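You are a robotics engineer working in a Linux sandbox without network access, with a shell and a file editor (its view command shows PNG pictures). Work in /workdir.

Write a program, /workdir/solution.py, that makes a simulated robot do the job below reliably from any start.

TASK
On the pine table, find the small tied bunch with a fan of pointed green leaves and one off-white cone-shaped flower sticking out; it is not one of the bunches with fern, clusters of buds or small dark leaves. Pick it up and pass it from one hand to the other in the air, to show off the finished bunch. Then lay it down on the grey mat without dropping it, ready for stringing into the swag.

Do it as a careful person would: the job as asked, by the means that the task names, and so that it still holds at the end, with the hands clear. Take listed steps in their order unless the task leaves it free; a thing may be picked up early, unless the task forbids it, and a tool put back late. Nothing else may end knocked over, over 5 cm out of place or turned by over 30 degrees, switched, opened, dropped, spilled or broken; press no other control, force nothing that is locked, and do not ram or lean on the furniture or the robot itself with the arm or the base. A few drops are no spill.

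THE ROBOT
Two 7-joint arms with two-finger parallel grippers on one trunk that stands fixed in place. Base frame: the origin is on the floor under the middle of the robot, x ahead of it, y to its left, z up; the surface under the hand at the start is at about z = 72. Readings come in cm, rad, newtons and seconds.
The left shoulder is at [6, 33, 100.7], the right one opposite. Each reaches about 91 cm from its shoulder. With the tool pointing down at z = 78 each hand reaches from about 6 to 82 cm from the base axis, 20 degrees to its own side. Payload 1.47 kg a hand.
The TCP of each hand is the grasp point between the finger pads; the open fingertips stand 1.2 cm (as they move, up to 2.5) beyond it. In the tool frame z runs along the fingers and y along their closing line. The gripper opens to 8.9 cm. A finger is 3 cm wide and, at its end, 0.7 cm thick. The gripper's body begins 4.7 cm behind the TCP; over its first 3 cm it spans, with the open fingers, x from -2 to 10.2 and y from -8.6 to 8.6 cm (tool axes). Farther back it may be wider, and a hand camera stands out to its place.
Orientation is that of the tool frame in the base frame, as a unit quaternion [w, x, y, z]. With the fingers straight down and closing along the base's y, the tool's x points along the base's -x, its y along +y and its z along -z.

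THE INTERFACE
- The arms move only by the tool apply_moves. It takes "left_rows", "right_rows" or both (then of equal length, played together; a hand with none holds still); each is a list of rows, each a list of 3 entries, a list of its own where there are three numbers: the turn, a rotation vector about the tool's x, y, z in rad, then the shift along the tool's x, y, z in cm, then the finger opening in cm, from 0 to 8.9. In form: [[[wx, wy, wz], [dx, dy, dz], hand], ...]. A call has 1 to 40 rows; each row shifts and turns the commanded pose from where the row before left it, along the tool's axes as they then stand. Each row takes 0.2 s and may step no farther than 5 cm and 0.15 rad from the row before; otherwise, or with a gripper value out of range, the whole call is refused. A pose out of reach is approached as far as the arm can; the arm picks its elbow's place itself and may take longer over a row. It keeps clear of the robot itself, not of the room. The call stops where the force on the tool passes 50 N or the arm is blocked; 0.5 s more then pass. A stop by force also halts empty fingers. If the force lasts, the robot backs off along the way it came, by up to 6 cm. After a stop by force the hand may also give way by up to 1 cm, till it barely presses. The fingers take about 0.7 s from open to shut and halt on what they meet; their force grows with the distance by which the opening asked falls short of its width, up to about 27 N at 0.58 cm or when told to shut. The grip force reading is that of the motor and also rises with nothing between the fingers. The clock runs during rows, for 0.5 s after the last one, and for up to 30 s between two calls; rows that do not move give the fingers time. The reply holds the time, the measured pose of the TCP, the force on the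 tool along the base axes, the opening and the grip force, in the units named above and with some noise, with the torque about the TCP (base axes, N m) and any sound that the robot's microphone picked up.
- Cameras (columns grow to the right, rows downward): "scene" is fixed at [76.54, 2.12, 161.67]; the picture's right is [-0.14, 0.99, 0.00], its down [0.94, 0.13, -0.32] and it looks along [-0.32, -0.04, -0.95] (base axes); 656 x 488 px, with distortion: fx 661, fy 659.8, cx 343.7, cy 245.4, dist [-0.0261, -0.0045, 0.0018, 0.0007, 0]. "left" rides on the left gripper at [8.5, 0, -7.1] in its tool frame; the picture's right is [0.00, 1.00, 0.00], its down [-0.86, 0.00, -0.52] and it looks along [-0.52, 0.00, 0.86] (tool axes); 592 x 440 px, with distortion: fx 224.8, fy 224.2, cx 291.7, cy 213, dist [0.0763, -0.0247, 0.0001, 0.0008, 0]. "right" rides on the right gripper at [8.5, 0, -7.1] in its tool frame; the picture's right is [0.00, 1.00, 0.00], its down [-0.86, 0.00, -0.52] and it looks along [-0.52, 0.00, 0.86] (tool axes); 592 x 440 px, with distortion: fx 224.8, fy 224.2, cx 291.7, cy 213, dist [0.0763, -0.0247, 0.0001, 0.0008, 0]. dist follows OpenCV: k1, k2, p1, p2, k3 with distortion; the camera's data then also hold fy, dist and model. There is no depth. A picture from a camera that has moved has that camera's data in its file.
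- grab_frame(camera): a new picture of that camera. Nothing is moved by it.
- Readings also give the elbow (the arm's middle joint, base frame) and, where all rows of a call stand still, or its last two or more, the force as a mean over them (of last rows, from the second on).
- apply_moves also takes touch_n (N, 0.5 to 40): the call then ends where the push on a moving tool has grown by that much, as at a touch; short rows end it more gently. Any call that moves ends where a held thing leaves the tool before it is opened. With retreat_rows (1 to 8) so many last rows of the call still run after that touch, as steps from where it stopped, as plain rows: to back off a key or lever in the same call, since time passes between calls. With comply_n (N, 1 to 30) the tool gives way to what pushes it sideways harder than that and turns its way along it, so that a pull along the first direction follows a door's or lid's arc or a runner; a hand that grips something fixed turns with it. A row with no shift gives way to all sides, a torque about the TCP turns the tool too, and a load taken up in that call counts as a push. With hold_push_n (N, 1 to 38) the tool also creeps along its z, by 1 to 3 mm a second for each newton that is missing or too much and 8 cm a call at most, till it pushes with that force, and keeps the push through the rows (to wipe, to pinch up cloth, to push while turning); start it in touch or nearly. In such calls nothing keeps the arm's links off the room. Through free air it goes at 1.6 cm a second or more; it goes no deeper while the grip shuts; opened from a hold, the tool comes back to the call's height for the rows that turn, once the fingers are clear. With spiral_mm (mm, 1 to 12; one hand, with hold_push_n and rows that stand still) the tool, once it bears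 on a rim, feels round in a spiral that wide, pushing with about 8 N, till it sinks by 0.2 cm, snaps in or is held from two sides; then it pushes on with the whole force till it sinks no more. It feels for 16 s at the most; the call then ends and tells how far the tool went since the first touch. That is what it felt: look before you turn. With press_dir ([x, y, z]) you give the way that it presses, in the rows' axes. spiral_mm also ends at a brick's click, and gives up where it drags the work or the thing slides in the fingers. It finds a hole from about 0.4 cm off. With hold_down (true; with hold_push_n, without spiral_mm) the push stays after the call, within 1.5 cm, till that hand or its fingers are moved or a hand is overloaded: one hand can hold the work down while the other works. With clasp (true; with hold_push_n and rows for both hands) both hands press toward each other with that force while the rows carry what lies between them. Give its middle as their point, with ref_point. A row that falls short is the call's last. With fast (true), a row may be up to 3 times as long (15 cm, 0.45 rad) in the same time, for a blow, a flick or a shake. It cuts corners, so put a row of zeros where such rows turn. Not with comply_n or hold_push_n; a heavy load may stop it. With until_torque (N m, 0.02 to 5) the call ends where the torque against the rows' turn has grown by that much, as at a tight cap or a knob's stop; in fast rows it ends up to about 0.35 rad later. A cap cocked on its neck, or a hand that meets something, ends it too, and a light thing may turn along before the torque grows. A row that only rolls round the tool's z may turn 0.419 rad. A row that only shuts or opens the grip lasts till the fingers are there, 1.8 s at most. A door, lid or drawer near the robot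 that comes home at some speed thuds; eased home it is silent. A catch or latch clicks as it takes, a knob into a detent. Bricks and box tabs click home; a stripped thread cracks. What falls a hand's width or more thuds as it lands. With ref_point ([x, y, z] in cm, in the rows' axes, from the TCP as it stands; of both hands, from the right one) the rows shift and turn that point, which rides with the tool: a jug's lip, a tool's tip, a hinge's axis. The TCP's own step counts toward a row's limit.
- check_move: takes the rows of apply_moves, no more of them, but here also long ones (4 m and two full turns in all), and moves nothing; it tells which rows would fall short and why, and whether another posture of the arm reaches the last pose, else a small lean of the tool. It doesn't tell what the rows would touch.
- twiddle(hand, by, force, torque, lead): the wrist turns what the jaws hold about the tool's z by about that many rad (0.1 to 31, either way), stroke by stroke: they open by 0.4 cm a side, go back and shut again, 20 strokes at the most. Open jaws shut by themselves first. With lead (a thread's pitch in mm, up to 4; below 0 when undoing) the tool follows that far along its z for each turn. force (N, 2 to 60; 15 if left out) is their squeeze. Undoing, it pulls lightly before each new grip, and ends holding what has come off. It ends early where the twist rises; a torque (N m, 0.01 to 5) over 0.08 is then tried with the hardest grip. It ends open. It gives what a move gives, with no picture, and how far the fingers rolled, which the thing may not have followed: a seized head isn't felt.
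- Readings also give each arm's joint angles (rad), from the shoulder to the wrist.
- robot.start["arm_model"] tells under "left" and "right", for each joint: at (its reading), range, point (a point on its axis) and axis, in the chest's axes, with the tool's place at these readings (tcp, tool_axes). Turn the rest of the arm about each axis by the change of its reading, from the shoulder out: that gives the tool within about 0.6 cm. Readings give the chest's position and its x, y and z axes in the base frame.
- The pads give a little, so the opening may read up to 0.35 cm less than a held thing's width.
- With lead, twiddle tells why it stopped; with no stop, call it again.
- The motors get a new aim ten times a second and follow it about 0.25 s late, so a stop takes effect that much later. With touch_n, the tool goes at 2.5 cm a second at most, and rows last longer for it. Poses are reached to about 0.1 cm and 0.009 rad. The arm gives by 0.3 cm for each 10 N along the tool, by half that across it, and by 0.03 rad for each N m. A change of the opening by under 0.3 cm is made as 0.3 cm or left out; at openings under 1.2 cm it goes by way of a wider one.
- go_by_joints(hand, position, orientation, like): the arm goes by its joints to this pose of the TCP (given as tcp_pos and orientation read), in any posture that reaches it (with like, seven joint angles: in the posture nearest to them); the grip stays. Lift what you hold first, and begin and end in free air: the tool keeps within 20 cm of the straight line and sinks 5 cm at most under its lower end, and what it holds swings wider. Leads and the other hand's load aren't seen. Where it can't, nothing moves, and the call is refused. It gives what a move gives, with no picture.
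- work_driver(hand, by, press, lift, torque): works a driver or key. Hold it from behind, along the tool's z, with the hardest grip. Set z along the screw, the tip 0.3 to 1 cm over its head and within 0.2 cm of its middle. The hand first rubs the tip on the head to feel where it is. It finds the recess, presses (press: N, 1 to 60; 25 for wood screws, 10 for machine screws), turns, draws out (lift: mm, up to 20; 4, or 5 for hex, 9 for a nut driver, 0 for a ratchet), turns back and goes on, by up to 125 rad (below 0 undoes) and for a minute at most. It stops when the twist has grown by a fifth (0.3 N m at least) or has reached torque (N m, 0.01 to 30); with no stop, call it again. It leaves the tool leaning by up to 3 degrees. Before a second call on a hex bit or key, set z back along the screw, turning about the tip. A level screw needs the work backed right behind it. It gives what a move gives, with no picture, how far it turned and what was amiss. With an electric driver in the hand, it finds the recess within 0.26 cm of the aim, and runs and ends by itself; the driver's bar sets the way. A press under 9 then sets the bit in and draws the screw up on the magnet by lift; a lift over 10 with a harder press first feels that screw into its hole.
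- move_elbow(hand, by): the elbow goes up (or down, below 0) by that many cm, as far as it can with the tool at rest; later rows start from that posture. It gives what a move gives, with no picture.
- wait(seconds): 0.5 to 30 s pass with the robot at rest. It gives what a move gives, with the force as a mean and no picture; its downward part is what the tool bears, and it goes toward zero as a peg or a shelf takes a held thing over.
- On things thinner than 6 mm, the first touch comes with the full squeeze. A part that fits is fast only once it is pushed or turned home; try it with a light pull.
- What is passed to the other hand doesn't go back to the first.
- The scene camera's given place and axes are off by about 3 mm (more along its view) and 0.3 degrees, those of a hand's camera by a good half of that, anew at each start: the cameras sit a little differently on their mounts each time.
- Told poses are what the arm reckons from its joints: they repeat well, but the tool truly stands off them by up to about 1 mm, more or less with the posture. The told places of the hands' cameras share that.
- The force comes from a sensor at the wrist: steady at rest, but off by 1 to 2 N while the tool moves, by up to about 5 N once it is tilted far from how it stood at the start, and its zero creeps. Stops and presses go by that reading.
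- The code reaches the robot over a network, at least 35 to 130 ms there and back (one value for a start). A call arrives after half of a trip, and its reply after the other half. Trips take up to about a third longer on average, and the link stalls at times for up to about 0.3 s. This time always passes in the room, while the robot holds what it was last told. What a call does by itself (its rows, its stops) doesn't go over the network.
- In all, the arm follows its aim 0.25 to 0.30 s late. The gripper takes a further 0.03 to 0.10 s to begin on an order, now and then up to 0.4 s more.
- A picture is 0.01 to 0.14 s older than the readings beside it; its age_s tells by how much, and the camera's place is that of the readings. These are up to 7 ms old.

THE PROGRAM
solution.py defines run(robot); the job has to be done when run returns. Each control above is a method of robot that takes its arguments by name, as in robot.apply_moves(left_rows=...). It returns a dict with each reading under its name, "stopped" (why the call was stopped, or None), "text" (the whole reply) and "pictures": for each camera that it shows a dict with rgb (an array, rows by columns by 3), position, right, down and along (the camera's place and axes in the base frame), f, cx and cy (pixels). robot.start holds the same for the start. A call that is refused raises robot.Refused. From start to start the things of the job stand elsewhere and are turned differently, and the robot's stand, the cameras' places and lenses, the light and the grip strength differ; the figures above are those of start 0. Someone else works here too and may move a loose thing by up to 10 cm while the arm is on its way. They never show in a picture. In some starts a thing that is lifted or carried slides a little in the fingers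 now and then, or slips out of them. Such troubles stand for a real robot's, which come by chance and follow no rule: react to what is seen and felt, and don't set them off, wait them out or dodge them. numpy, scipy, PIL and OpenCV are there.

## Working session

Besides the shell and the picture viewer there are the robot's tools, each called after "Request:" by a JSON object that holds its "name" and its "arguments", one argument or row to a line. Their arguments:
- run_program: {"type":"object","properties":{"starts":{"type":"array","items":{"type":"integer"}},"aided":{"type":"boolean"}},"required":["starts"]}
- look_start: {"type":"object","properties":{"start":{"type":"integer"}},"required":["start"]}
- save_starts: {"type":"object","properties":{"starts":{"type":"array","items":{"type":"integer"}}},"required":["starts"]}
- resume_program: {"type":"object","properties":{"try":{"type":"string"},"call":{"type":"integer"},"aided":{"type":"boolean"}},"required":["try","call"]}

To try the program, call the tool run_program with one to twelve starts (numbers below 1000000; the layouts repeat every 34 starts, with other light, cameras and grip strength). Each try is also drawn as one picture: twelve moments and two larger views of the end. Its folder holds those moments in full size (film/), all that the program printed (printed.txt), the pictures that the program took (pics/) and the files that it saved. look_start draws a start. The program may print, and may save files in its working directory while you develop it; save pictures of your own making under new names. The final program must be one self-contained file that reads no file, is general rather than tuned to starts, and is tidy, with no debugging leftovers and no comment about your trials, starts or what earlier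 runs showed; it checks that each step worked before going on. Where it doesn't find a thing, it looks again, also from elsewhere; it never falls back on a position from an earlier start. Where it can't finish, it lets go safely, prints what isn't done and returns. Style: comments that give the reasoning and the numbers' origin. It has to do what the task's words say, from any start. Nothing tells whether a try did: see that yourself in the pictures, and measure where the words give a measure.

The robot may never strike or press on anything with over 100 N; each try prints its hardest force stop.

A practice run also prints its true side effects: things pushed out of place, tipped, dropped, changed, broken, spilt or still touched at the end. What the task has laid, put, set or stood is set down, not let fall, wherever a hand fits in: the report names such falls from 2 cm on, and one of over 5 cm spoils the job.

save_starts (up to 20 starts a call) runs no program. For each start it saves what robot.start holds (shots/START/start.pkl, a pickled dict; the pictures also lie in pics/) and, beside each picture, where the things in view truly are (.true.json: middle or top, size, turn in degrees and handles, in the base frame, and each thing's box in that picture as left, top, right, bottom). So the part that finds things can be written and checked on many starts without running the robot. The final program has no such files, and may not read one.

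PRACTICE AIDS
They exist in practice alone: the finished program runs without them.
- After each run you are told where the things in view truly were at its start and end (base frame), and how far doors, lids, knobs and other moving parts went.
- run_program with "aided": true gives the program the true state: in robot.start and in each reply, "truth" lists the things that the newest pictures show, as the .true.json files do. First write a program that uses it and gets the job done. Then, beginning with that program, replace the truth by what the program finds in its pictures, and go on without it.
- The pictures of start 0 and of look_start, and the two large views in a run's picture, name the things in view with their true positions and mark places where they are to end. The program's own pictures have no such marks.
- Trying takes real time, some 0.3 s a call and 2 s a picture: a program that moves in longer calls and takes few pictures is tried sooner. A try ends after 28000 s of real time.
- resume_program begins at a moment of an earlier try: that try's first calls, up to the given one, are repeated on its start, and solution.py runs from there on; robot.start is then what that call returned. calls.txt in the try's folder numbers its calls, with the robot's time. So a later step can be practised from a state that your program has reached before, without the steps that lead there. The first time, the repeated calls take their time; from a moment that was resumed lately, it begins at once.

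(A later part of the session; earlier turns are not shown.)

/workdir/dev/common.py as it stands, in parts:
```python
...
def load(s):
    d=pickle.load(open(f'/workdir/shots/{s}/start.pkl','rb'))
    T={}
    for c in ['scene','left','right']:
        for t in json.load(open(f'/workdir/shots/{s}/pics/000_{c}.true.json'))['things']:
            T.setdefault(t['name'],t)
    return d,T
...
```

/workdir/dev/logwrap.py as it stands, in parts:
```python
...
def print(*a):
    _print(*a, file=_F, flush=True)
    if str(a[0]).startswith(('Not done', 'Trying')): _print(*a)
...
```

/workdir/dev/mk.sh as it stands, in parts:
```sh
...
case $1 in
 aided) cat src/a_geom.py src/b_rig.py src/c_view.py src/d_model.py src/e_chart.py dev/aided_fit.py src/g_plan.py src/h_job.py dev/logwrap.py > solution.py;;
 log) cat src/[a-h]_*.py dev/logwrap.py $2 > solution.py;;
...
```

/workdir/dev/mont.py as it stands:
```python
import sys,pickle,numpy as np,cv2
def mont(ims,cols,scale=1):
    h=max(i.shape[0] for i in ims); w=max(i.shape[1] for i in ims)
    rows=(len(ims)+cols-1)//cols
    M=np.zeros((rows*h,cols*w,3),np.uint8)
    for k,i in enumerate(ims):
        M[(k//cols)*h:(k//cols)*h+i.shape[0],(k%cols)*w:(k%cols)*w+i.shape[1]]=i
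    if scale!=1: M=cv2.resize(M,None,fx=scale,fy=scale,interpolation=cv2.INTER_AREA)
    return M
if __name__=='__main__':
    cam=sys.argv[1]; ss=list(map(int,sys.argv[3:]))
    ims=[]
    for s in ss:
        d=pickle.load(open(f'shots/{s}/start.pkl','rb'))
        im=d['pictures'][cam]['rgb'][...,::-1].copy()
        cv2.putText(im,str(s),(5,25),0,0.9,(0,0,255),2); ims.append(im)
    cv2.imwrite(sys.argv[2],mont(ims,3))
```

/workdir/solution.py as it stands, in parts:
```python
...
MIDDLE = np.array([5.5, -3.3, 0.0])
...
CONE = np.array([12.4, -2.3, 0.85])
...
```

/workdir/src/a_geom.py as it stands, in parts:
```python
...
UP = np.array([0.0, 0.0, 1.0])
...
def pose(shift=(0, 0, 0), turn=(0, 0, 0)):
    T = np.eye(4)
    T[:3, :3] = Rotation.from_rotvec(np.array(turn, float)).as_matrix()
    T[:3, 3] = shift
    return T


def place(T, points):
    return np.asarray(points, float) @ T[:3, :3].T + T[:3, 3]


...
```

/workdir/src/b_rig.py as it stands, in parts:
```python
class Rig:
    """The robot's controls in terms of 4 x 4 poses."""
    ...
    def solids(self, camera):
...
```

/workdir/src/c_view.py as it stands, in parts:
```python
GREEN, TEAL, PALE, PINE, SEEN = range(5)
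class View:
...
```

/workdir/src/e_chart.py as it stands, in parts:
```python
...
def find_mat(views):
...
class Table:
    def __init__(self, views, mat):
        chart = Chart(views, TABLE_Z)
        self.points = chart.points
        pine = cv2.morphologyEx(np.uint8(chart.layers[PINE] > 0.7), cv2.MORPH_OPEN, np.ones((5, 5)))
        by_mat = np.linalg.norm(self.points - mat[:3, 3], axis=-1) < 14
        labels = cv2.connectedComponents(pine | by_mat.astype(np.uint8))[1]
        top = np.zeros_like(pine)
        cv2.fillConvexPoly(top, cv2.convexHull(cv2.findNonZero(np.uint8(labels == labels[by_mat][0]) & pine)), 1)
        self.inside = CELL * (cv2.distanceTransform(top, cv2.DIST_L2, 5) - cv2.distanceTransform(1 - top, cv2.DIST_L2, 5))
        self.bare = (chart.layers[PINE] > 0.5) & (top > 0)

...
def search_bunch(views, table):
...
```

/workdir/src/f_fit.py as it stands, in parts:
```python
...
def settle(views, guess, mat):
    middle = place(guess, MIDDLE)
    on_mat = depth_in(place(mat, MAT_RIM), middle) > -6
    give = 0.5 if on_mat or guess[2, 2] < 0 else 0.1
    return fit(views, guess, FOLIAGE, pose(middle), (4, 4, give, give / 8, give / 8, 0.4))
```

```bash
cd /workdir && cat src/h_job.py; cat dev/aided_fit.py dev/logwrap.py dev/tr.sh dev/data.py
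```

```text
CAMERAS = ("scene", "left", "right")


class Job:
    def __init__(self, robot):
        self.rig = Rig(robot)
        self.hands = HANDS
        self.passed = self.laid = False
        self.holder = self.held = self.width = None
        self.mat = self.table = None

    def do(self):
        rig = self.rig
        views = [View(rig.robot.start["pictures"][camera], rig.solids(camera)) for camera in CAMERAS]
        for _ in range(10):
            try:
                bunch = self.locate(views)
                if self.laid and self.lies_on_mat(bunch):
                    return
                self.laid = False
                pick = self.pick_up(bunch)
                if pick.hold is BY_END or not (self.passed or fit_to_pass(pick)):
                    self.bring_nearer(pick)
                else:
                    if not self.passed:
                        self.pass_over()
                    self.lay_down()
            except Retry as trouble:
                print("Trying again:", trouble)
                self.let_go()
            views = self.look_round()
        raise Unfinished("too many tries failed")

    def look_round(self):
        return [self.rig.look(camera) for camera in CAMERAS]

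    def more_views(self, views):
        yield views
        for spot in ((25, 62), (52, 22), (62, 45), (70, 12), (32, 12)):
            for hand in HANDS:
                tool = pose((spot[0], side_of(hand) * max(spot[1], 20), 106)) @ pose(turn=(0, np.pi, 0))
                self.rig.grip(hand, OPEN)
                self.rig.swing(hand, tool)
            views = views[-6:] + self.look_round()
            yield views

    def locate(self, views):
        for views in self.more_views(views):
            mat, score = find_mat(views)
            if score < 0.6:
                continue
            self.mat = mat
            self.table = self.table or Table(views, mat)
            bunch = find_bunch(views, self.table, mat)
            if bunch is not None:
                return bunch
        raise Unfinished("the mat isn't to be seen" if self.mat is None else "the bunch isn't to be seen on the table")

    def lies_on_mat(self, bunch):
        return depth_in(place(self.mat, MAT_RIM), place(bunch, RIM)).min() > -0.5

    def stand_aside(self, hand, places, always=False):
        rig = self.rig
        if always or clearance(rig.tool(hand)[:3, 3], rig.arms[other(hand)].shoulder, places) < 36:
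            rig.asked[hand] = OPEN
            self.travel(hand, choose_lookout(rig.arms, hand, places, self.mat[:3, 3]))

    def travel(self, hand, goal):
        rig = self.rig
        if rig.swing(hand, goal):
            return
        rig.move(hand, raised(rig.tool(hand), max(0, 100 - rig.tool(hand)[2, 3])))
        if not rig.swing(hand, goal):
            rig.move(hand, raised(goal, 5))
            rig.move(hand, goal)
        if not rig.is_at(hand, goal, 3):
            raise Retry(f"the {hand} hand didn't get where it was sent")

    def pick_up(self, bunch):
        rig, pick = self.rig, None
        for _ in range(4):
            last, pick = pick, choose_pick(rig.arms, bunch, self.hands, self.mat[1, 3])
            if pick is None:
                raise Unfinished("the bunch is out of reach")
            hand = pick.hand
            if last and last.hand != hand or not last:
                self.stand_aside(other(hand), [bunch[:3, 3], place(bunch, CONE), place(bunch, MIDDLE) * (1, 0, 1), self.mat[:3, 3] * (1, 0, 1)])
            rig.grip(hand, OPEN)
            self.travel(hand, raised(table_grasp(bunch, pick), 12))
            views = [rig.look(hand)]
            planned, bunch = bunch, fit_lying(views, bunch, self.mat)
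            if bunch is None:
                bunch = self.locate(views + [rig.look("scene"), rig.look(other(hand))])
                continue
            if moved(planned, bunch) > 3 or np.isinf(pick_strain(rig.arms, bunch, pick)):
                continue
            rig.move(hand, raised(table_grasp(bunch, pick), 5))
            planned, bunch = bunch, fit_lying([rig.look(hand)], bunch, self.mat)
            if bunch is None or moved(planned, bunch) > 1.5:
                raise Retry("the bunch has been moved")
            self.take(pick, bunch)
            return pick
        raise Retry("the bunch couldn't be fixed in the pictures")

    def take(self, pick, bunch):
        rig, hand = self.rig, pick.hand
        tool = table_grasp(bunch, pick)
        rig.asked[hand] = pick.hold.opening
        rig.move(hand, raised(tool, 3.5), 0.7)
        touched = rig.move(hand, tool if pick.hold is BY_FLOWER else raised(tool, -0.5), 0.4 if pick.hold is BY_FLOWER else 0.15, touch_n=3)
        if touched:
            rig.move(hand, raised(rig.tool(hand), 0.25 if pick.hold is BY_FLOWER else 0.1))
        if apart(rig.tool(hand), tool)[0] > 1.3:
            raise Retry("the fingers didn't get down beside the bunch")
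        self.close_on(hand, pick.hold, bunch)
        self.laid = False
        self.check_hold(rig.move(hand, raised(rig.tool(hand), 4 if pick.hold is BY_FLOWER else 1.5), 1.0))

    def close_on(self, hand, hold, bunch):
        width = self.rig.grip(hand, 0)
        if not hold.widths[0] < width < hold.widths[1]:
            self.rig.grip(hand, hold.opening)
            raise Retry(f"the {hand} fingers closed to {width} cm, which isn't the part aimed at")
        self.holder, self.width, self.held = hand, width, inverse(self.rig.tool(hand)) @ bunch

    def bunch(self):
        return self.rig.tool(self.holder) @ self.held

    def check_hold(self, stopped=None):
        if self.rig.opening(self.holder) < 0.25 or "left the tool" in (stopped or ""):
            self.holder = None
            raise Retry("the bunch slipped out of the fingers")
        if stopped:
            raise Retry(stopped)

    def carry(self, goal):
        rig, hand = self.rig, self.holder
        tool = goal @ inverse(self.held)
        for path in carry_paths(rig.arms[hand], rig.tool(hand), rig.readings[hand + "_joint angles"], tool, place(self.held, MIDDLE)):
            if rig.reaches(hand, path):
                self.check_hold(rig.follow(hand, path))
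                break
        if not rig.is_at(hand, tool):
            self.check_hold(rig.move(hand, raised(rig.tool(hand), max(0, PASS_Z - self.bunch()[2, 3]))))
            arrived = rig.swing(hand, raised(tool, max(0, PASS_Z - goal[2, 3])))
            self.check_hold(rig.move(hand, tool) if arrived else "the arm found no way with the bunch")

    def bring_nearer(self, pick):
        bunch = self.bunch()
        down = raised(bunch, LYING_Z - bunch[2, 3])
        rest = choose_rest(self.rig.arms, down, pick, self.table, self.mat)
        if rest is None:
            raise Unfinished("there is no free place where the bunch can be taken by its flower")
        self.hands = (pick.hand,)
        self.carry(raised(rest, bunch[2, 3] - LYING_Z))
        self.set_down()

    def pass_over(self):
        rig, giver, receiver = self.rig, self.holder, other(self.holder)
        meeting = choose_meeting(rig.arms, giver, self.held, self.bunch(), self.table, self.mat)
        if meeting is None:
            raise Unfinished("there is no place where the hands can meet")
        self.stand_aside(receiver, [meeting[:3, 3], place(meeting, CONE)])
        self.carry(meeting)
        for _ in range(4):
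            if self.receive(receiver, meeting):
                break
        else:
            raise Retry("the other hand got no hold of the tie")
        rig.grip(giver, 3.4)
        rig.grip(giver, 5.5)
        self.check_hold()
        rig.move(giver, rig.tool(giver) @ pose((3, 0, -4)), 1.5)
        rig.move(giver, raised(rig.tool(giver) @ pose((6, 0, 0)), 5))
        self.check_hold()
        self.passed, self.hands = True, (receiver,)

    def receive(self, hand, meeting):
        rig, views = self.rig, []
        rig.grip(hand, OPEN)
        for aside in (6, -6):
            above = raised(grasp(self.bunch(), BY_TIE, RECEIVER_LEAN, TIE_DEPTH) @ pose((0, aside, 0)), 11)
            if apart(rig.tool(hand), above)[0] > 18:
                self.travel(hand, raised(above @ pose((8, 0, 0)), 4))
            rig.move(hand, above)
            self.check_hold()
            views.append(rig.look(hand))
        if not self.measure_held(views):
            return False
        if moved(self.bunch(), meeting) > 3:
            rig.move(hand, raised(rig.tool(hand) @ pose((5, 0, 0)), 3))
            self.carry(meeting)
            return False
        planned = self.bunch()
        rig.move(hand, grasp(planned, BY_TIE, RECEIVER_LEAN, TIE_DEPTH) @ pose((0, 0, -5)))
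        if not self.measure_held([rig.look(hand)]) or moved(planned, self.bunch()) > 1:
            return False
        bunch = self.bunch()
        tool = grasp(bunch, BY_TIE, RECEIVER_LEAN, TIE_DEPTH)
        rig.asked[hand] = BY_TIE.opening
        rig.move(hand, tool @ pose((0, 0, -3.5)), 0.5)
        stopped = rig.move(hand, tool, 0.5, touch_n=3)
        self.check_hold()
        try:
            if not stopped and rig.is_at(hand, tool, 0.3):
                self.close_on(hand, BY_TIE, bunch)
                return True
        except Retry as trouble:
            print("Trying again:", trouble)
        rig.move(hand, rig.tool(hand) @ pose((0, 0, -6)), 1.5)
        return False

    def measure_held(self, views):
        tool = self.rig.tool(self.holder)
        bunch = fit_held(views, self.bunch(), tool)
        if bunch is not None:
            self.held = inverse(tool) @ bunch
        return bunch is not None

    def lay_down(self):
        rig, hand = self.rig, self.holder
        self.stand_aside(other(hand), [self.mat[:3, 3], rig.tool(hand)[:3, 3], self.mat[:3, 3] * (1, 0, 1)], always=True)
        for _ in range(4):
            self.check_hold()
            views = self.look_round()
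            self.measure_held(views)
            mat, score = find_mat(views)
            if score > 0.5:
                self.mat = mat
            berth = choose_berth(rig.arms[hand], self.held, self.bunch(), self.mat)
            if berth is None:
                raise Unfinished("the mat is out of reach")
            hover = raised(berth, 5)
            arrived = moved(self.bunch(), hover) < 1.5
            self.carry(hover)
            if arrived:
                break
        self.set_down()
        self.laid = True
        self.stand_aside(hand, [self.mat[:3, 3] * (1, 0, 1)], always=True)

    def set_down(self):
        rig, hand = self.rig, self.holder
        tips = place(rig.tool(hand), box((-FINGER_HALF, -2, TIP), (FINGER_HALF, 2, TIP)))
        lowest = min(tips[:, 2].min(), place(self.bunch(), RIM)[:, 2].min() - 0.5)
        floor = raised(rig.tool(hand), TABLE_Z - 0.6 - tips[:, 2].min())
        self.check_hold(rig.move(hand, raised(rig.tool(hand), min(0, MAT_Z + 1.2 - lowest)), 1.2))
        touch = np.inf
        for _ in range(4):
            rig.move(hand, floor, 0.2, touch_n=1.5)
            self.check_hold()
            last, touch = touch, rig.tool(hand)[2, 3]
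            rig.move(hand, raised(rig.tool(hand), 0.25))
            if abs(last - touch) < 0.25:
                break
        self.holder = None
        rig.grip(hand, self.width + 1.2)
        rig.move(hand, raised(rig.tool(hand), 3), 0.7)
        rig.move(hand, raised(rig.tool(hand), 9))

    def let_go(self):
        rig = self.rig
        if self.holder:
            self.set_down()
        for hand in HANDS:
            height = 92 - rig.tool(hand)[2, 3]
            if height > 0:
                rig.move(hand, raised(rig.tool(hand), height), 2)
            rig.grip(hand, OPEN)


def moved(a, b):
    return np.linalg.norm(place(a, RIM) - place(b, RIM), axis=-1).max()


def run(robot):
    job = Job(robot)
    try:
        job.do()
        print("Done: the bunch was passed from hand to hand and lies on the mat.")
    except Unfinished as reason:
        job.let_go()
        print("Not done:", reason)


def find_bunch(views, table, mat): return _true()
def fit_lying(views, guess, mat): return _true()
def fit_held(views, guess, tool): return _true()


# ---------------- development logging (not part of the final program) ----------------
import pickle, traceback
np.set_printoptions(precision=2, suppress=True, linewidth=200)
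_T, _LOG, _AX = {}, [], {'white hop spray': [-0.195, -0.974, -0.02], 'willow leaf spray': [-0.849, -0.534, -0.02], 'main spray': [-0.82, -0.576, -0.02]}
_F = open('trace.txt', 'w'); _print = print
def print(*a):
    _print(*a, file=_F, flush=True)
    if str(a[0]).startswith(('Not done', 'Trying')): _print(*a)
def _note(rep):
    tr = rep.get('truth')
    for t in tr or []: _T[t['name']] = t
def _true():
    if 'white hop bunch' not in _T: return None
    A, W = [], []
    for k, v in _AX.items():
        u = _T.get(k + ' of the white hop bunch')
        if u: A.append(unit(v)); W.append(unit(u['axis']))
    T = np.eye(4); T[:3, :3] = Rotation.align_vectors(W, A)[0].as_matrix(); T[:3, 3] = _T['white hop bunch']['centre']
    return T
def _show(D):
    return 'd%s rpy%s' % (D[:3, 3], Rotation.from_matrix(D[:3, :3]).as_euler('xyz', degrees=True).round(0))
class _Spy:
    def __init__(s, robot): s._r = robot; s.start = robot.start; s.Refused = robot.Refused; s.job = None; s.n = 0; s.last = None; s.mat = None; _note(robot.start)
    def __getattr__(s, name):
        f = getattr(s._r, name)
        def call(**kw):
            try: rep = f(**kw)
            except s.Refused as e:
                print('   REFUSED', name, e); raise
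            s.n += 1; _note(rep); B = _true(); j = s.job
            who = '/'.join(fr.name for fr in traceback.extract_stack() if fr.filename.endswith('solution.py') and fr.name not in ('run', 'do', 'call', '<listcomp>', 'follow', '_run0'))
            if name == 'grab_frame':
                p = dict(rep['pictures'][kw['camera']]); p.pop('rgb')
                _LOG.append(dict(n=s.n, cam=kw['camera'], pic=p, who=who, readings={k: v for k, v in j.rig.readings.items() if k.startswith(('left_', 'right_'))}, true=B, holder=j.holder, held=j.held,
                                 mat=_T.get('silicone glue mat'), now=[_T.get(k + ' of the white hop bunch', {}).get('now') for k in _AX]))
            elif name == 'check_move':
                if 'every row' not in rep['text']: print('   check', rep['text'][:200])
            else:
                hand = kw.get('hand') or ('left' if 'left_rows' in kw else 'right')
                line = '%3d %5.1f %s %-34s %s op %.2f/%.2f' % (s.n, rep['time'], hand[0], who, np.array(rep[hand + '_tcp_pos']), rep['left_opening'], rep['right_opening'])
                if B is not None:
                    if j.holder:
                        w, x, y, z = rep[j.holder + '_orientation']; G = pose(rep[j.holder + '_tcp_pos'], Rotation.from_quat([x, y, z, w]).as_rotvec())
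                        H = inverse(G) @ B
                        if s.last is not None and s.last[0] == j.holder and moved(s.last[1], H) > 0.45: line += ' SLID ' + _show(inverse(s.last[1]) @ H)
                        s.last = (j.holder, H)
                    else:
                        if s.last is not None and s.last[0] is None and moved(s.last[1], B) > 0.45: line += ' MOVED ' + _show(inverse(s.last[1]) @ B)
                        s.last = (None, B)
                    m = _T.get('silicone glue mat')
                    if m:
                        if s.mat is not None and np.linalg.norm(np.subtract(m['centre'], s.mat)) > 0.35: line += ' MAT %s' % np.subtract(m['centre'], s.mat)
                        s.mat = m['centre']
                if rep['stopped']: line += ' STOP ' + rep['stopped'].split('): ')[-1][:50]
                print(line)
            return rep
        return call
_run0, _init0 = run, Job.__init__
def _init(self, robot):
    robot.job = self; _init0(self, robot)
Job.__init__ = _init
def run(robot):
    try: _run0(_Spy(robot))
    finally: pickle.dump(dict(log=_LOG, start={k: v for k, v in robot.start.items() if k != 'pictures'}), open('log.pkl', 'wb'))
#!/bin/bash
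# noteworthy lines of the traces of run $1
for d in $(ls -d /workdir/runs/$1_start* | sort -V); do echo "== $(basename $d) $(tail -1 $d/trace.txt | cut -c1-40)"; grep -E "SLID|MOVED|MAT|Trying|Not done|REFUSED|check|carry/swing|STOP|FIT|bring_nearer/carry" $d/trace.txt | grep -vE "set_down/move.*STOP the force on the tool changed" | cut -c1-190; done
import sys,glob,pickle,time,re; sys.path.insert(0,'/workdir/dev')
import os
for f in sorted(glob.glob('/workdir/src/[a-g]_*.py')): exec(open(f).read())
from mont import mont
from common import load
np.set_printoptions(precision=2,suppress=True,linewidth=200)
class _R: pass
def entries(pattern):
    for d in sorted(glob.glob('/workdir/runs/'+pattern)):
        if not os.path.exists(d+'/log.pkl'): continue
        L=pickle.load(open(d+'/log.pkl','rb')); r=_R(); r.start=L['start']; rig=Rig(r)
        fs=[f for f in sorted(glob.glob(d+'/pics/*.png')) if not f.split('/')[-1].startswith('000')]
        for e,f in zip(L['log'],fs):
            assert f.endswith(e['cam']+'.png'); e['file']=f
            e['dir']=d; e['rig']=rig; yield e
def view(e):
    rig=e['rig']; rig.readings.update(e['readings']); p=dict(e['pic'])
    p['rgb']=cv2.imread(e['file'])[...,::-1].copy()
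    return View(p,rig.solids(e['cam']))
def tool(e,h):
    e['rig'].readings.update(e['readings']); return e['rig'].tool(h)
def masked(v):
    im=v.rgb[...,::-1].copy(); m=v.layers[SEEN]==0; im[m]=im[m]*0.7+np.array([60,0,60]); return im
```

View /workdir/start0/pics/000_scene.png

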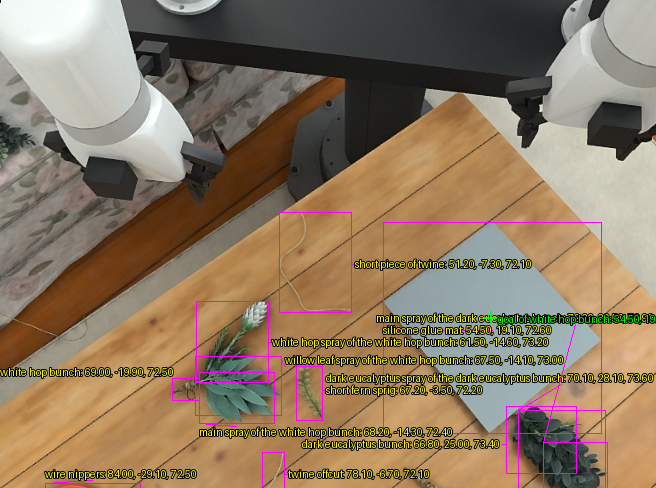

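```bash
cd /workdir && cat dev/v2.py dev/t3.py dev/t4.py dev/common.py dev/mont.py dev/pm.py; cat runs/009_start1/trace.txt
```

```text
import sys,time; sys.path.insert(0,'dev')
for f in ['a_geom','b_rig','c_view','d_model','e_chart']: exec(open(f'src/{f}.py').read())
from common import load
from mont import mont
np.set_printoptions(precision=2,suppress=True,linewidth=200)
class R: pass
ims=[]
for s in map(int,sys.argv[1:]):
    d,T=load(s); r=R(); r.start=d; rig=Rig(r); t0=time.time()
    vs=[View(d['pictures'][c],rig.solids(c)) for c in ['scene','left','right']]
    M,sc=find_mat(vs); t1=time.time(); tb=Table(vs,M); f=search_bunch(vs,tb); t2=time.time()
    m=T['silicone glue mat']; b=T['white hop bunch']
    print(s,'mat %.2f'%sc,M[:2,3]-m['centre'][:2],round(np.degrees(yaw_of(M))-m['yaw']),'bunch %.2f %.2f'%(f[0][0],f[1][0]),f[0][1][:2,3]-b['centre'][:2],round(np.degrees(wrap(yaw_of(f[0][1])-np.radians(b['yaw'])))),'t %.1f %.1f'%(t1-t0,t2-t1))
    L=Chart(vs,73).layers; cl=np.zeros(L.shape[1:]+(3,))
    for k,col in [(GREEN,(0,255,0)),(TEAL,(255,0,0)),(PALE,(200,200,200)),(PINE,(0,90,170))]: cl+=L[k][...,None]*col
    cl[np.abs(tb.inside)<0.6]=(0,0,255); ims.append(np.clip(cl,0,255).astype(np.uint8))
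cv2.imwrite('view/v.png',mont(ims,7,1.2))
import sys,time; sys.path.insert(0,'dev')
for f in ['a_geom','b_rig','c_view','d_model','e_chart','g_plan']: exec(open(f'src/{f}.py').read())
from common import load
np.set_printoptions(precision=1,suppress=True,linewidth=200)
class R: pass
def sh(B): return '%s %4d'%(place(B,MIDDLE)[:2],np.degrees(yaw_of(B))) if B is not None else None
for s in map(int,sys.argv[1:]):
    d,T=load(s); r=R(); r.start=d; rig=Rig(r)
    vs=[View(d['pictures'][c],rig.solids(c)) for c in ['scene','left','right']]
    M,sc=find_mat(vs); tb=Table(vs,M); b=T['white hop bunch']; B=pose(b['centre'],np.radians(b['yaw'])*UP); A=rig.arms
    t0=time.time(); p=choose_pick(A,B,HANDS,M[1,3]); out=[s,sh(B),p.hand,p.hold is BY_FLOWER,p.lean,p.roll,round(pick_strain(A,B,p),2)]
    if not fit_to_pass(p):
        B=choose_rest(A,B,p,tb,M); p=choose_pick(A,B,[p.hand],0); out+=['rest',sh(B),p.lean,p.roll,'%.1fs'%(time.time()-t0)]
    held=inverse(table_grasp(B,p))@B
    H=choose_meeting(A,p.hand,held,B,tb,M); take=grasp(H,BY_TIE,RECEIVER_LEAN,TIE_DEPTH)
    L=choose_berth(A[other(p.hand)],inverse(take)@H,H,M)
    out+=['meet',sh(H),round(float(tb.at(tb.inside,place(H,MIDDLE))),1),'lay',sh(L),'tie',place(inverse(M),L[:3,3])[:2],'rim %.1f'%depth_in(place(M,MAT_RIM),place(L,RIM)).min(),'%.1fs'%(time.time()-t0)]
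    out+=[choose_lookout(A,other(p.hand),[B[:3,3],place(B,CONE),H[:3,3]],M[:3,3])[:3,3],choose_lookout(A,p.hand,[M[:3,3],H[:3,3]],M[:3,3])[:3,3]]
    print(*out)
exec(open('/workdir/dev/data.py').read())
rng=np.random.default_rng(1); mode=sys.argv[1]
def err(B,T,P): return (place(B,P)-place(T,P))@T[:3,:3]
def rot(B,T): return np.degrees(turn_of(inverse(T)@B))
E=[e for pat in sys.argv[2:] for e in entries(pat) if e['true'] is not None and not e.get('stale')]; out=[]; cnt={}
for i,e in enumerate(E):
    T=e['true']; t0=time.time()
    if mode=='pick' and e['who'].startswith('pick_up/look'):
        cnt[e['dir']]=cnt.get(e['dir'],0)+1
        if cnt[e['dir']]>4: continue
        g=pose(place(T,MIDDLE)+[*rng.normal(0,1.2,2),0],(0,0,yaw_of(T)+rng.normal(0,0.1)))@pose(-MIDDLE); g[2,3]=LYING_Z
        B,q=settle([view(e)],g,pose((0,200,0))); r=np.r_[q,err(B,T,CONE),rot(B,T)]
    elif mode in('recv','near') and 'receive' in e['who'] and 'receive' not in E[i-1]['who'] and 'receive' in E[i+2]['who']:
        G=tool(e,e['holder']); g=G@e['held']; fr=G@pose((0,0,1.5)); g=fr@pose(rng.normal(0,1,3)*(0.5,0.1,0.3),rng.normal(0,1,3)*(0.04,0.12,0.04))@inverse(fr)@g
        vs=[view(x) for x in (E[i:i+2] if mode=='recv' else E[i+2:i+3])]
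        B,q=fit(vs,g,foliage(3.1,-2.2),fr,(1,0.3,1,0.12,0.3,0.12)); r=np.r_[q,err(B,T,BY_TIE.site),rot(B,T)]
    elif mode=='held' and 'lay_down' in e['who'] and e['cam']=='scene':
        G=tool(e,e['holder']); g=G@e['held']; fr=G@pose((0,0,1.2)); g=fr@pose(rng.normal(0,1,3)*(0.3,0.1,0.3),rng.normal(0,1,3)*(0.1,0.15,0.1))@inverse(fr)@g
        B,q=fit([view(x) for x in E[i:i+3]],g,foliage(-1.3,-2.2),fr,(0.5,0.5,0.5,0.2,0.3,0.2)); r=np.r_[q,err(B,T,MIDDLE),rot(B,T)]
    else: continue
    out.append(r); print(e['dir'][-11:],e['n'],r,'%.1fs'%(time.time()-t0))
print('mean',np.mean(out,0),'\nstd ',np.std(out,0))
import json,pickle,numpy as np,cv2
def load(s):
    d=pickle.load(open(f'/workdir/shots/{s}/start.pkl','rb'))
    T={}
    for c in ['scene','left','right']:
        for t in json.load(open(f'/workdir/shots/{s}/pics/000_{c}.true.json'))['things']:
            T.setdefault(t['name'],t)
    return d,T
def project(p,P):
    P=np.asarray(P,float); D=P-np.asarray(p['position'])
    z=D@np.asarray(p['along']); x=D@np.asarray(p['right'])/z; y=D@np.asarray(p['down'])/z
    k1,k2,p1,p2,k3=p['dist']; r=x*x+y*y; g=1+k1*r+k2*r*r+k3*r**3
    return np.stack([p['f']*(x*g+2*p1*x*y+p2*(r+2*x*x))+p['cx'],p['fy']*(y*g+p1*(r+2*y*y)+2*p2*x*y)+p['cy']],-1)
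def ortho(p,c,yaw,xr,yr,z,ppc):
    u=np.arange(xr[0],xr[1],1/ppc); v=np.arange(yr[1],yr[0],-1/ppc)
    U,V=np.meshgrid(u,v); ca,sa=np.cos(yaw),np.sin(yaw)
    P=np.stack([c[0]+ca*U-sa*V,c[1]+sa*U+ca*V,np.full_like(U,z)],-1)
    m=project(p,P).astype(np.float32)
    return cv2.remap(p['rgb'],m[...,0],m[...,1],cv2.INTER_CUBIC)
def loadpic(path):
    p=json.load(open(path.replace('.png','.json'))); p['rgb']=cv2.imread(path)[...,::-1].copy()
    for k in ['position','right','down','along','dist']: p[k]=np.array(p[k],float)
    return p
import sys,pickle,numpy as np,cv2
def mont(ims,cols,scale=1):
    h=max(i.shape[0] for i in ims); w=max(i.shape[1] for i in ims)
    rows=(len(ims)+cols-1)//cols
    M=np.zeros((rows*h,cols*w,3),np.uint8)
    for k,i in enumerate(ims):
        M[(k//cols)*h:(k//cols)*h+i.shape[0],(k%cols)*w:(k%cols)*w+i.shape[1]]=i
    if scale!=1: M=cv2.resize(M,None,fx=scale,fy=scale,interpolation=cv2.INTER_AREA)
    return M
if __name__=='__main__':
    cam=sys.argv[1]; ss=list(map(int,sys.argv[3:]))
    ims=[]
    for s in ss:
        d=pickle.load(open(f'shots/{s}/start.pkl','rb'))
        im=d['pictures'][cam]['rgb'][...,::-1].copy()
        cv2.putText(im,str(s),(5,25),0,0.9,(0,0,255),2); ims.append(im)
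    cv2.imwrite(sys.argv[2],mont(ims,3))
import sys,glob,cv2; sys.path.insert(0,'/workdir/dev')
from mont import mont
fs=sys.argv[3:]; ims=[]
for f in fs:
    im=cv2.imread(f); cv2.putText(im,'/'.join(f.split('/')[-3::2]),(5,20),0,0.6,(0,0,255),2); ims.append(im)
cv2.imwrite(sys.argv[1],mont(ims,int(sys.argv[2])))
  1   6.0 l pick_up/stand_aside/travel/swing   [ 38.89  52.04 103.68] op 8.88/8.88
  2   7.1 r pick_up/grip                       [ 48.62 -10.69  98.55] op 8.88/8.88
  3   9.7 r pick_up/travel/swing               [41.93  8.61 86.99] op 8.88/8.88
  5  11.5 r pick_up/move                       [41.87  8.53 80.01] op 8.88/8.88
  7  13.3 r pick_up/take/move                  [41.88  8.63 78.48] op 8.88/5.01
  8  16.2 r pick_up/take/move                  [41.93  8.56 75.07] op 8.88/5.01
  9  17.7 r pick_up/take/close_on/grip         [41.94  8.54 75.06] op 8.88/2.61
 10  19.6 r pick_up/take/move                  [41.97  8.55 79.05] op 8.88/2.61
 12  26.4 r pass_over/carry                    [62.13 -2.91 86.02] op 8.88/2.61
 13  27.5 l pass_over/receive/grip             [ 38.93  51.99 103.68] op 8.88/2.61
 14  30.2 l pass_over/receive/travel/swing     [70.77 15.55 97.91] op 8.88/2.61
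 15  31.9 l pass_over/receive/move             [67.85  8.51 95.66] op 8.88/2.61
 17  34.1 l pass_over/receive/move             [56.71 13.05 95.79] op 8.88/2.61
 19  35.9 l pass_over/receive/move             [62.58 11.47 89.61] op 8.88/2.61
 21  37.7 l pass_over/receive/move             [62.44 11.2  88.09] op 4.17/2.61
 22  40.2 l pass_over/receive/move             [62.09 10.69 84.7 ] op 4.17/2.61
 23  41.7 l pass_over/receive/close_on/grip    [62.14 10.75 84.72] op 2.25/2.61
 24  43.0 r pass_over/grip                     [62.09 -2.93 86.  ] op 2.25/3.45
 25  44.2 r pass_over/grip                     [62.09 -2.93 86.  ] op 2.25/5.43
 26  46.1 r pass_over/move                     [62.49 -6.6  89.41] op 2.25/5.43
 27  47.8 r pass_over/move                     [ 63.24 -12.5   93.33] op 2.25/5.43
 28  50.1 r lay_down/stand_aside/travel/swing  [ 42.72 -42.78 103.7 ] op 2.25/5.43
 33  53.5 l lay_down/carry                     [61.67 24.45 78.88] op 2.25/5.43
 38  55.5 l lay_down/carry                     [61.69 24.42 79.  ] op 2.25/5.43
 39  56.5 l lay_down/set_down/move             [61.6  24.44 76.66] op 2.25/5.43
 40  59.0 l lay_down/set_down/move             [61.67 24.49 75.46] op 2.25/5.43 STOP the force on the tool changed by as much as was as
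 41  59.9 l lay_down/set_down/move             [61.67 24.47 75.68] op 2.25/5.43
 42  61.4 l lay_down/set_down/move             [61.66 24.5  75.46] op 2.25/5.43 STOP the force on the tool changed by as much as was as
 43  62.2 l lay_down/set_down/move             [61.62 24.45 75.72] op 2.25/5.43
 44  63.5 l lay_down/set_down/grip             [61.63 24.45 75.74] op 3.48/5.43
 45  65.6 l lay_down/set_down/move             [61.69 24.39 78.66] op 3.48/5.43
 46  67.3 l lay_down/set_down/move             [61.66 24.38 87.69] op 3.48/5.43
 47  69.2 l lay_down/stand_aside/travel/swing  [ 42.7   42.88 103.68] op 3.48/5.43
Done: the bunch was passed from hand to hand and lies on the mat.
```

```bash
cd /workdir && python dev/v2.py $(seq 0 19) && cp view/v.png view/v_a1.png && python dev/mont.py scene view/m_1011.png 10 11 7
```

```text
0 mat 0.88 [ 0.5 -0.1] 0 bunch 0.88 0.72 [0.54 0.42] 3 t 0.7 1.3
1 mat 0.90 [-0.1 -0.1] 0 bunch 0.85 0.76 [-0.51 -0.11] -3 t 0.6 1.3
2 mat 0.89 [0.5 0.4] 0 bunch 0.88 0.75 [0.19 1.01] 4 t 0.6 1.2
3 mat 0.92 [0.  0.3] 0 bunch 0.88 0.71 [ 0.06 -0.21] -2 t 0.6 1.3
4 mat 0.90 [0.  0.4] 0 bunch 0.84 0.65 [-0.3  0.6] 3 t 0.6 1.3
5 mat 0.90 [0.5 0. ] 0 bunch 0.78 0.61 [1.59 0.41] -7 t 0.6 1.3
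6 mat 0.90 [0.4 0.5] 0 bunch 0.85 0.69 [ 1.3 -0.1] -7 t 0.6 1.3
7 mat 0.93 [-0.1  0. ] 0 bunch 0.87 0.75 [ 0.39 -0.51] 5 t 0.6 1.3
8 mat 0.91 [ 0.  -0.2] 0 bunch 0.92 0.75 [-0.36 -0.19] 0 t 0.6 1.3
9 mat 0.91 [ 0.  -0.1] 0 bunch 0.91 0.73 [0.2  0.62] -4 t 0.6 1.3
10 mat 0.87 [-0.1 -0.1] 0 bunch 0.88 0.73 [-0.83 -0.11] -2 t 0.7 1.3
11 mat 0.94 [0.5 0. ] 0 bunch 0.92 0.77 [0.19 0.71] -2 t 0.6 1.3
12 mat 0.92 [ 0.  -0.2] 0 bunch 0.91 0.75 [0.1 0.2] -3 t 0.6 1.2
13 mat 0.89 [0.  0.3] 0 bunch 0.86 0.72 [ 0.34 -0.08] 0 t 0.6 1.3
14 mat 0.89 [-0.5 -0.6] 0 bunch 0.84 0.71 [-1.81 -0.41] -6 t 0.6 1.2
15 mat 0.89 [ 0.  -0.1] 0 bunch 0.88 0.75 [-0.91  0.19] -6 t 0.6 1.2
16 mat 0.91 [0. 0.] 0 bunch 0.92 0.75 [ 0.9 -0.2] -5 t 0.6 1.2
17 mat 0.91 [-0.6  0. ] 0 bunch 0.85 0.69 [-0.19 -0.09] -1 t 0.6 1.3
18 mat 0.87 [ 0.4 -0.1] 0 bunch 0.88 0.71 [ 0.41 -0.63] -3 t 0.6 1.2
19 mat 0.91 [-0.1  0. ] 0 bunch 0.84 0.76 [-0.39  0.51] 4 t 0.6 1.3
```

View /workdir/view/v_a1.png

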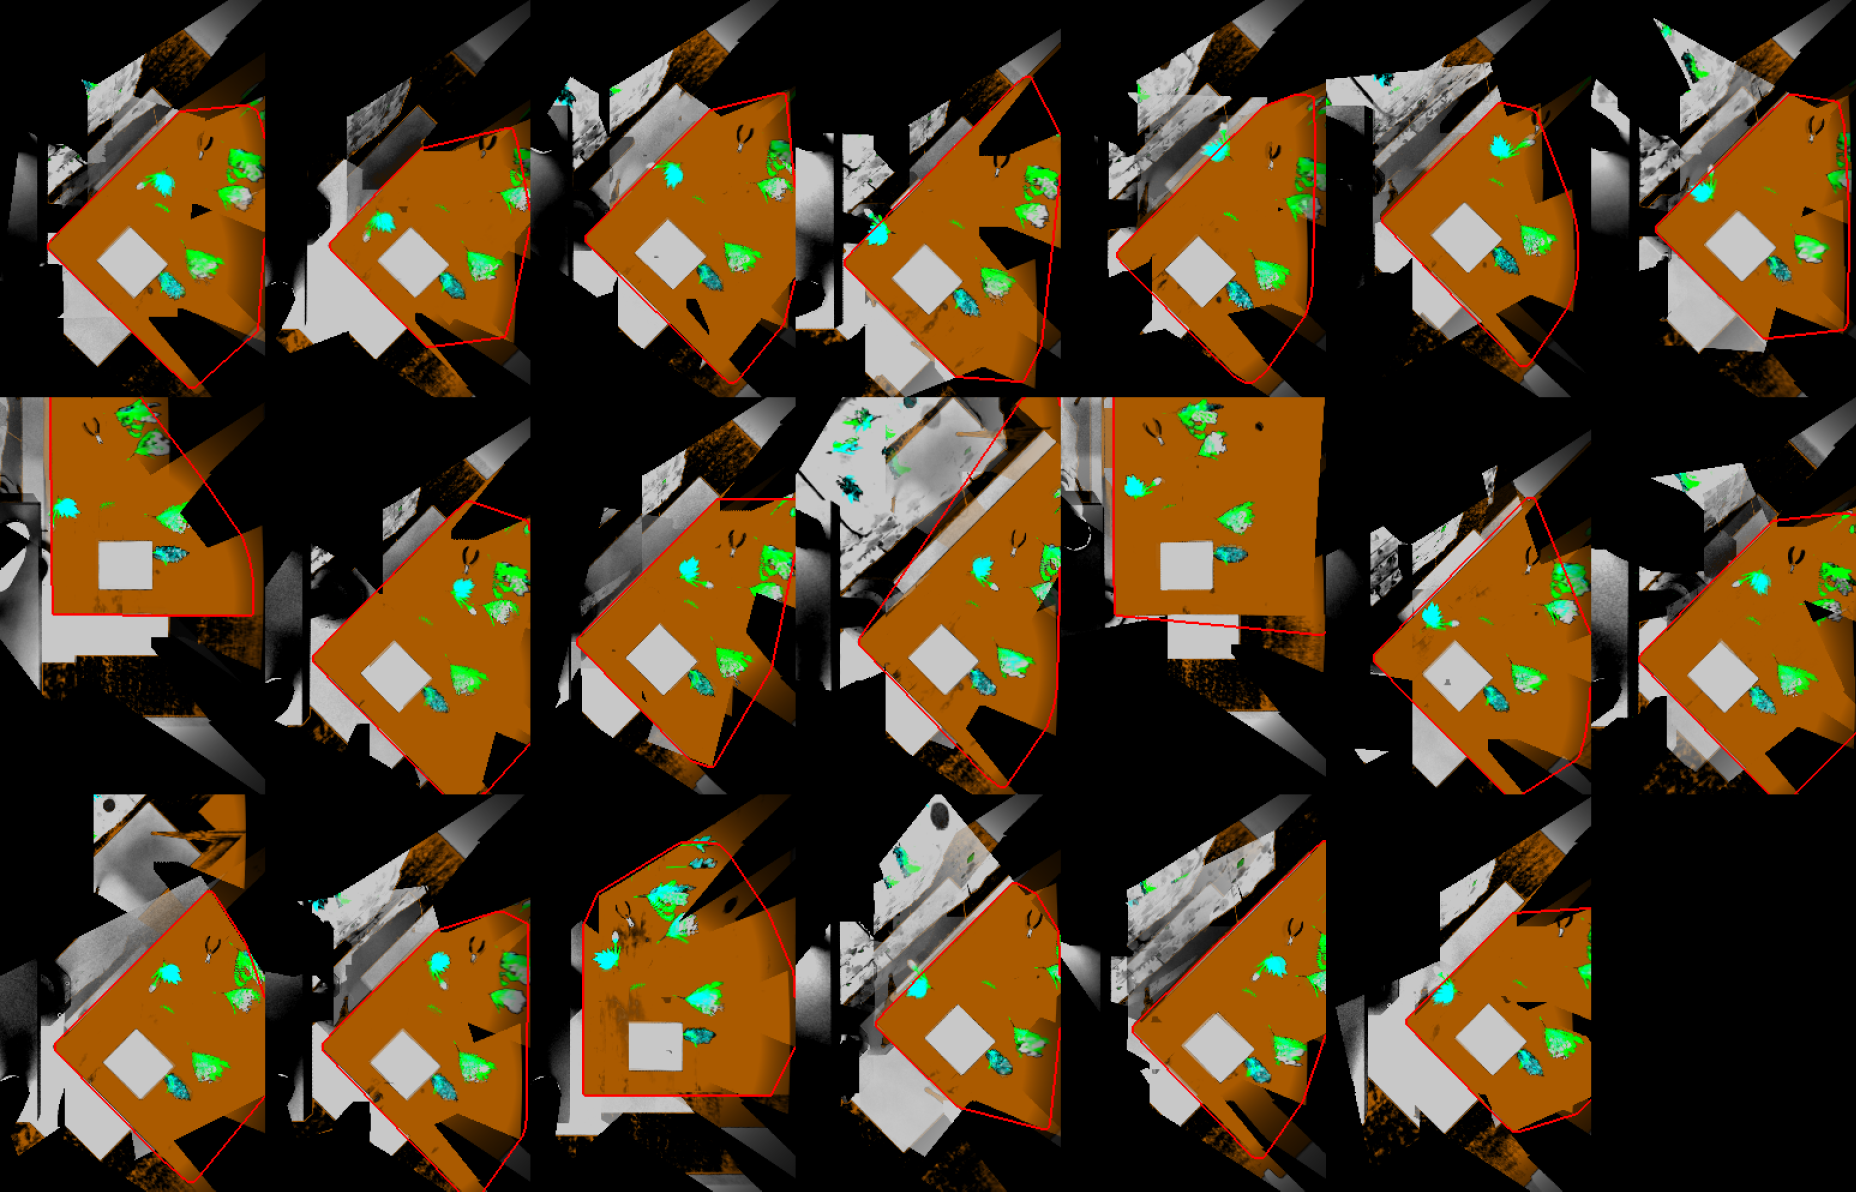

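View /workdir/view/m_1011.png

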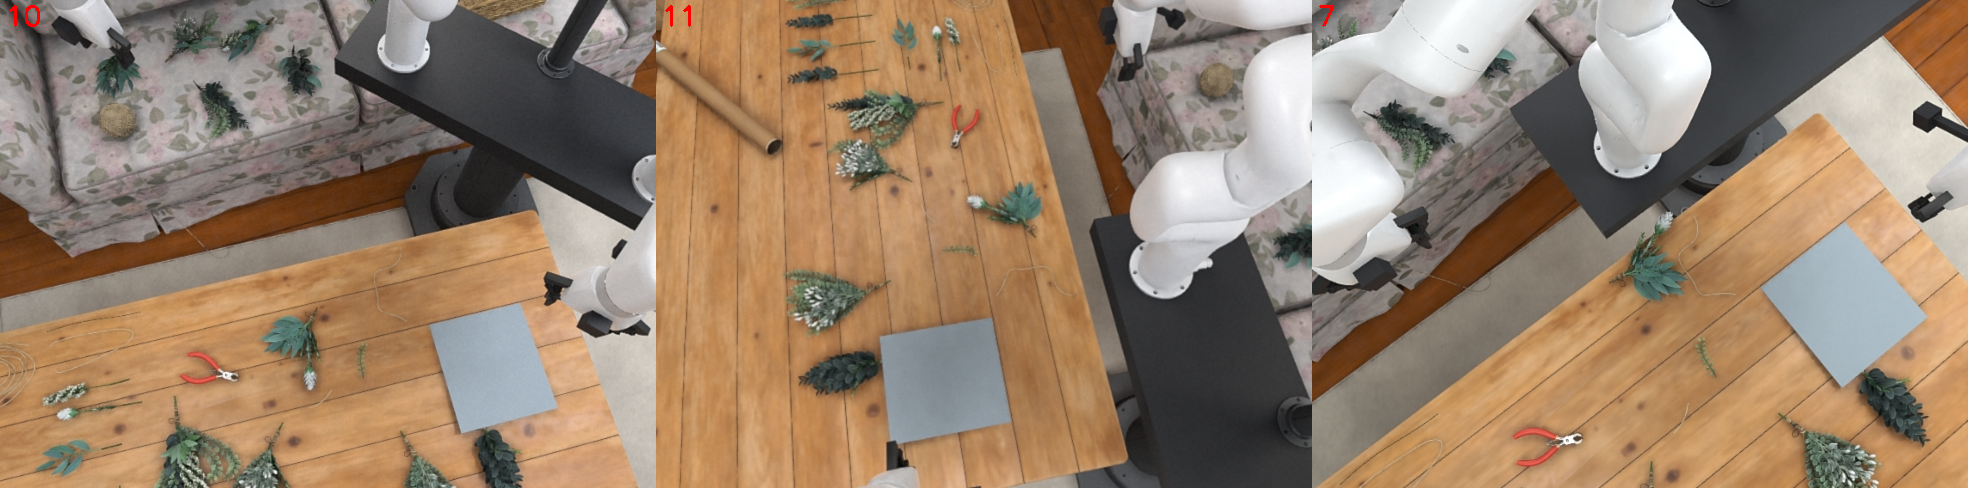

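```bash
cd /workdir && python - <<'E'
import re
s=open('src/e_chart.py').read()
s=s.replace("""        pine = cv2.morphologyEx(np.uint8(chart.layers[PINE] > 0.7), cv2.MORPH_OPEN, np.ones((5, 5)))
        by_mat = np.linalg.norm(self.points - mat[:3, 3], axis=-1) < 14
""","""        from_mat = np.linalg.norm(self.points - mat[:3, 3], axis=-1)
        pine = cv2.morphologyEx(np.uint8((chart.layers[PINE] > 0.7) & (from_mat < 70)), cv2.MORPH_OPEN, np.ones((5, 5)))
        by_mat = from_mat < 14
""")
open('src/e_chart.py','w').write(s)
E
cat > dev/v4.py <<'E'
import sys,time; sys.path.insert(0,'dev')
for f in ['a_geom','b_rig','c_view','d_model','e_chart','f_fit']: exec(open(f'src/{f}.py').read())
from common import load
np.set_printoptions(precision=2,suppress=True,linewidth=200)
class R: pass
for s in map(int,sys.argv[1:]):
    d,T=load(s); r=R(); r.start=d; rig=Rig(r); t0=time.time()
    vs=[View(d['pictures'][c],rig.solids(c)) for c in ['scene','left','right']]
    M,sc=find_mat(vs); tb=Table(vs,M); f=search_bunch(vs,tb)
    b=T['white hop bunch']; B=pose(b['centre'],np.radians(b['yaw'])*UP)
    g=[settle(vs,x[1],M) for x in f]
    ins=tb.inside.copy(); tb.inside[np.linalg.norm(tb.points-place(B,MIDDLE),axis=-1)<12]=-20
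    f2=search_bunch(vs,tb); g2=[settle(vs,x[1],M) for x in f2]
    print(s,'true %.2f/%.2f flip %.2f/%.2f'%(f[0][0],g[0][1],f[1][0],g[1][1]),'err',place(g[0][0],CONE)-place(B,CONE),'dist %.0f'%np.linalg.norm(place(B,MIDDLE)-M[:3,3]),'| other %.2f/%.2f %.2f/%.2f'%(f2[0][0],g2[0][1],f2[1][0],g2[1][1]),place(f2[0][1],MIDDLE)[:2])
E
python dev/v4.py $(seq 0 19)
```

```text
0 true 0.88/0.81 flip 0.72/0.59 err [-0.09 -0.01  0.01] dist 35 | other 0.66/0.49 0.65/0.47 [69. 27.]
1 true 0.85/0.82 flip 0.76/0.71 err [-0.15 -0.29  0.05] dist 22 | other 0.62/0.47 0.61/0.47 [75. 27.]
2 true 0.88/0.85 flip 0.75/0.62 err [0.16 0.01 0.01] dist 36 | other 0.57/0.41 0.56/0.40 [72.5 24. ]
3 true 0.88/0.81 flip 0.71/0.63 err [0.03 0.15 0.01] dist 30 | other 0.60/0.39 0.59/0.41 [68.5 34. ]
4 true 0.84/0.81 flip 0.65/0.60 err [-0.59  0.08 -0.07] dist 54 | other 0.59/0.44 0.59/0.38 [71.5 30.5]
5 true 0.78/0.80 flip 0.61/0.66 err [ 0.47 -0.39  0.03] dist 40 | other 0.60/0.48 0.59/0.47 [72.  16.5]
6 true 0.85/0.86 flip 0.69/0.72 err [-0.11  0.08 -0.01] dist 28 | other 0.53/0.40 0.53/0.40 [75.5 20. ]
7 true 0.87/0.85 flip 0.75/0.67 err [-0.41 -0.28 -0.03] dist 35 | other 0.57/0.34 0.56/0.39 [ 67.  -24.5]
8 true 0.92/0.85 flip 0.75/0.63 err [-0.01 -0.04  0.02] dist 43 | other 0.58/0.43 0.57/0.42 [68.5 34. ]
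9 true 0.91/0.87 flip 0.73/0.64 err [ 0.01 -0.14  0.04] dist 37 | other 0.60/0.50 0.59/0.47 [69.  27.5]
10 true 0.88/0.79 flip 0.73/0.63 err [ 0.08 -0.14  0.02] dist 39 | other 0.54/0.43 0.54/0.43 [75.5 27. ]
11 true 0.92/0.88 flip 0.77/0.61 err [0.23 0.25 0.  ] dist 38 | other 0.57/0.44 0.56/0.46 [ 67. -24.]
12 true 0.91/0.83 flip 0.75/0.66 err [ 0.14 -0.19 -0.06] dist 24 | other 0.62/0.48 0.62/0.49 [68.5 34. ]
13 true 0.86/0.84 flip 0.72/0.59 err [ 0.04 -0.12 -0.02] dist 42 | other 0.61/0.47 0.61/0.45 [68.5 34. ]
14 true 0.84/0.79 flip 0.71/0.61 err [-0.49 -0.57  0.04] dist 38 | other 0.61/0.50 0.59/0.47 [71.5 30. ]
15 true 0.88/0.79 flip 0.75/0.60 err [-0.3  -0.13 -0.05] dist 42 | other 0.58/0.42 0.57/0.39 [72.  30.5]
16 true 0.92/0.88 flip 0.75/0.62 err [-0.01 -0.06  0.02] dist 43 | other 0.60/0.42 0.59/0.41 [67.5 10.5]
17 true 0.85/0.86 flip 0.69/0.63 err [-0.25  0.19  0.01] dist 29 | other 0.58/0.43 0.57/0.45 [82.5 20. ]
18 true 0.88/0.76 flip 0.71/0.58 err [ 0.61  0.05 -0.04] dist 40 | other 0.62/0.48 0.63/0.49 [79. 23.]
19 true 0.84/0.85 flip 0.76/0.74 err [ 0.    0.09 -0.09] dist 29 | other 0.61/0.46 0.62/0.46 [82.5 20. ]
```

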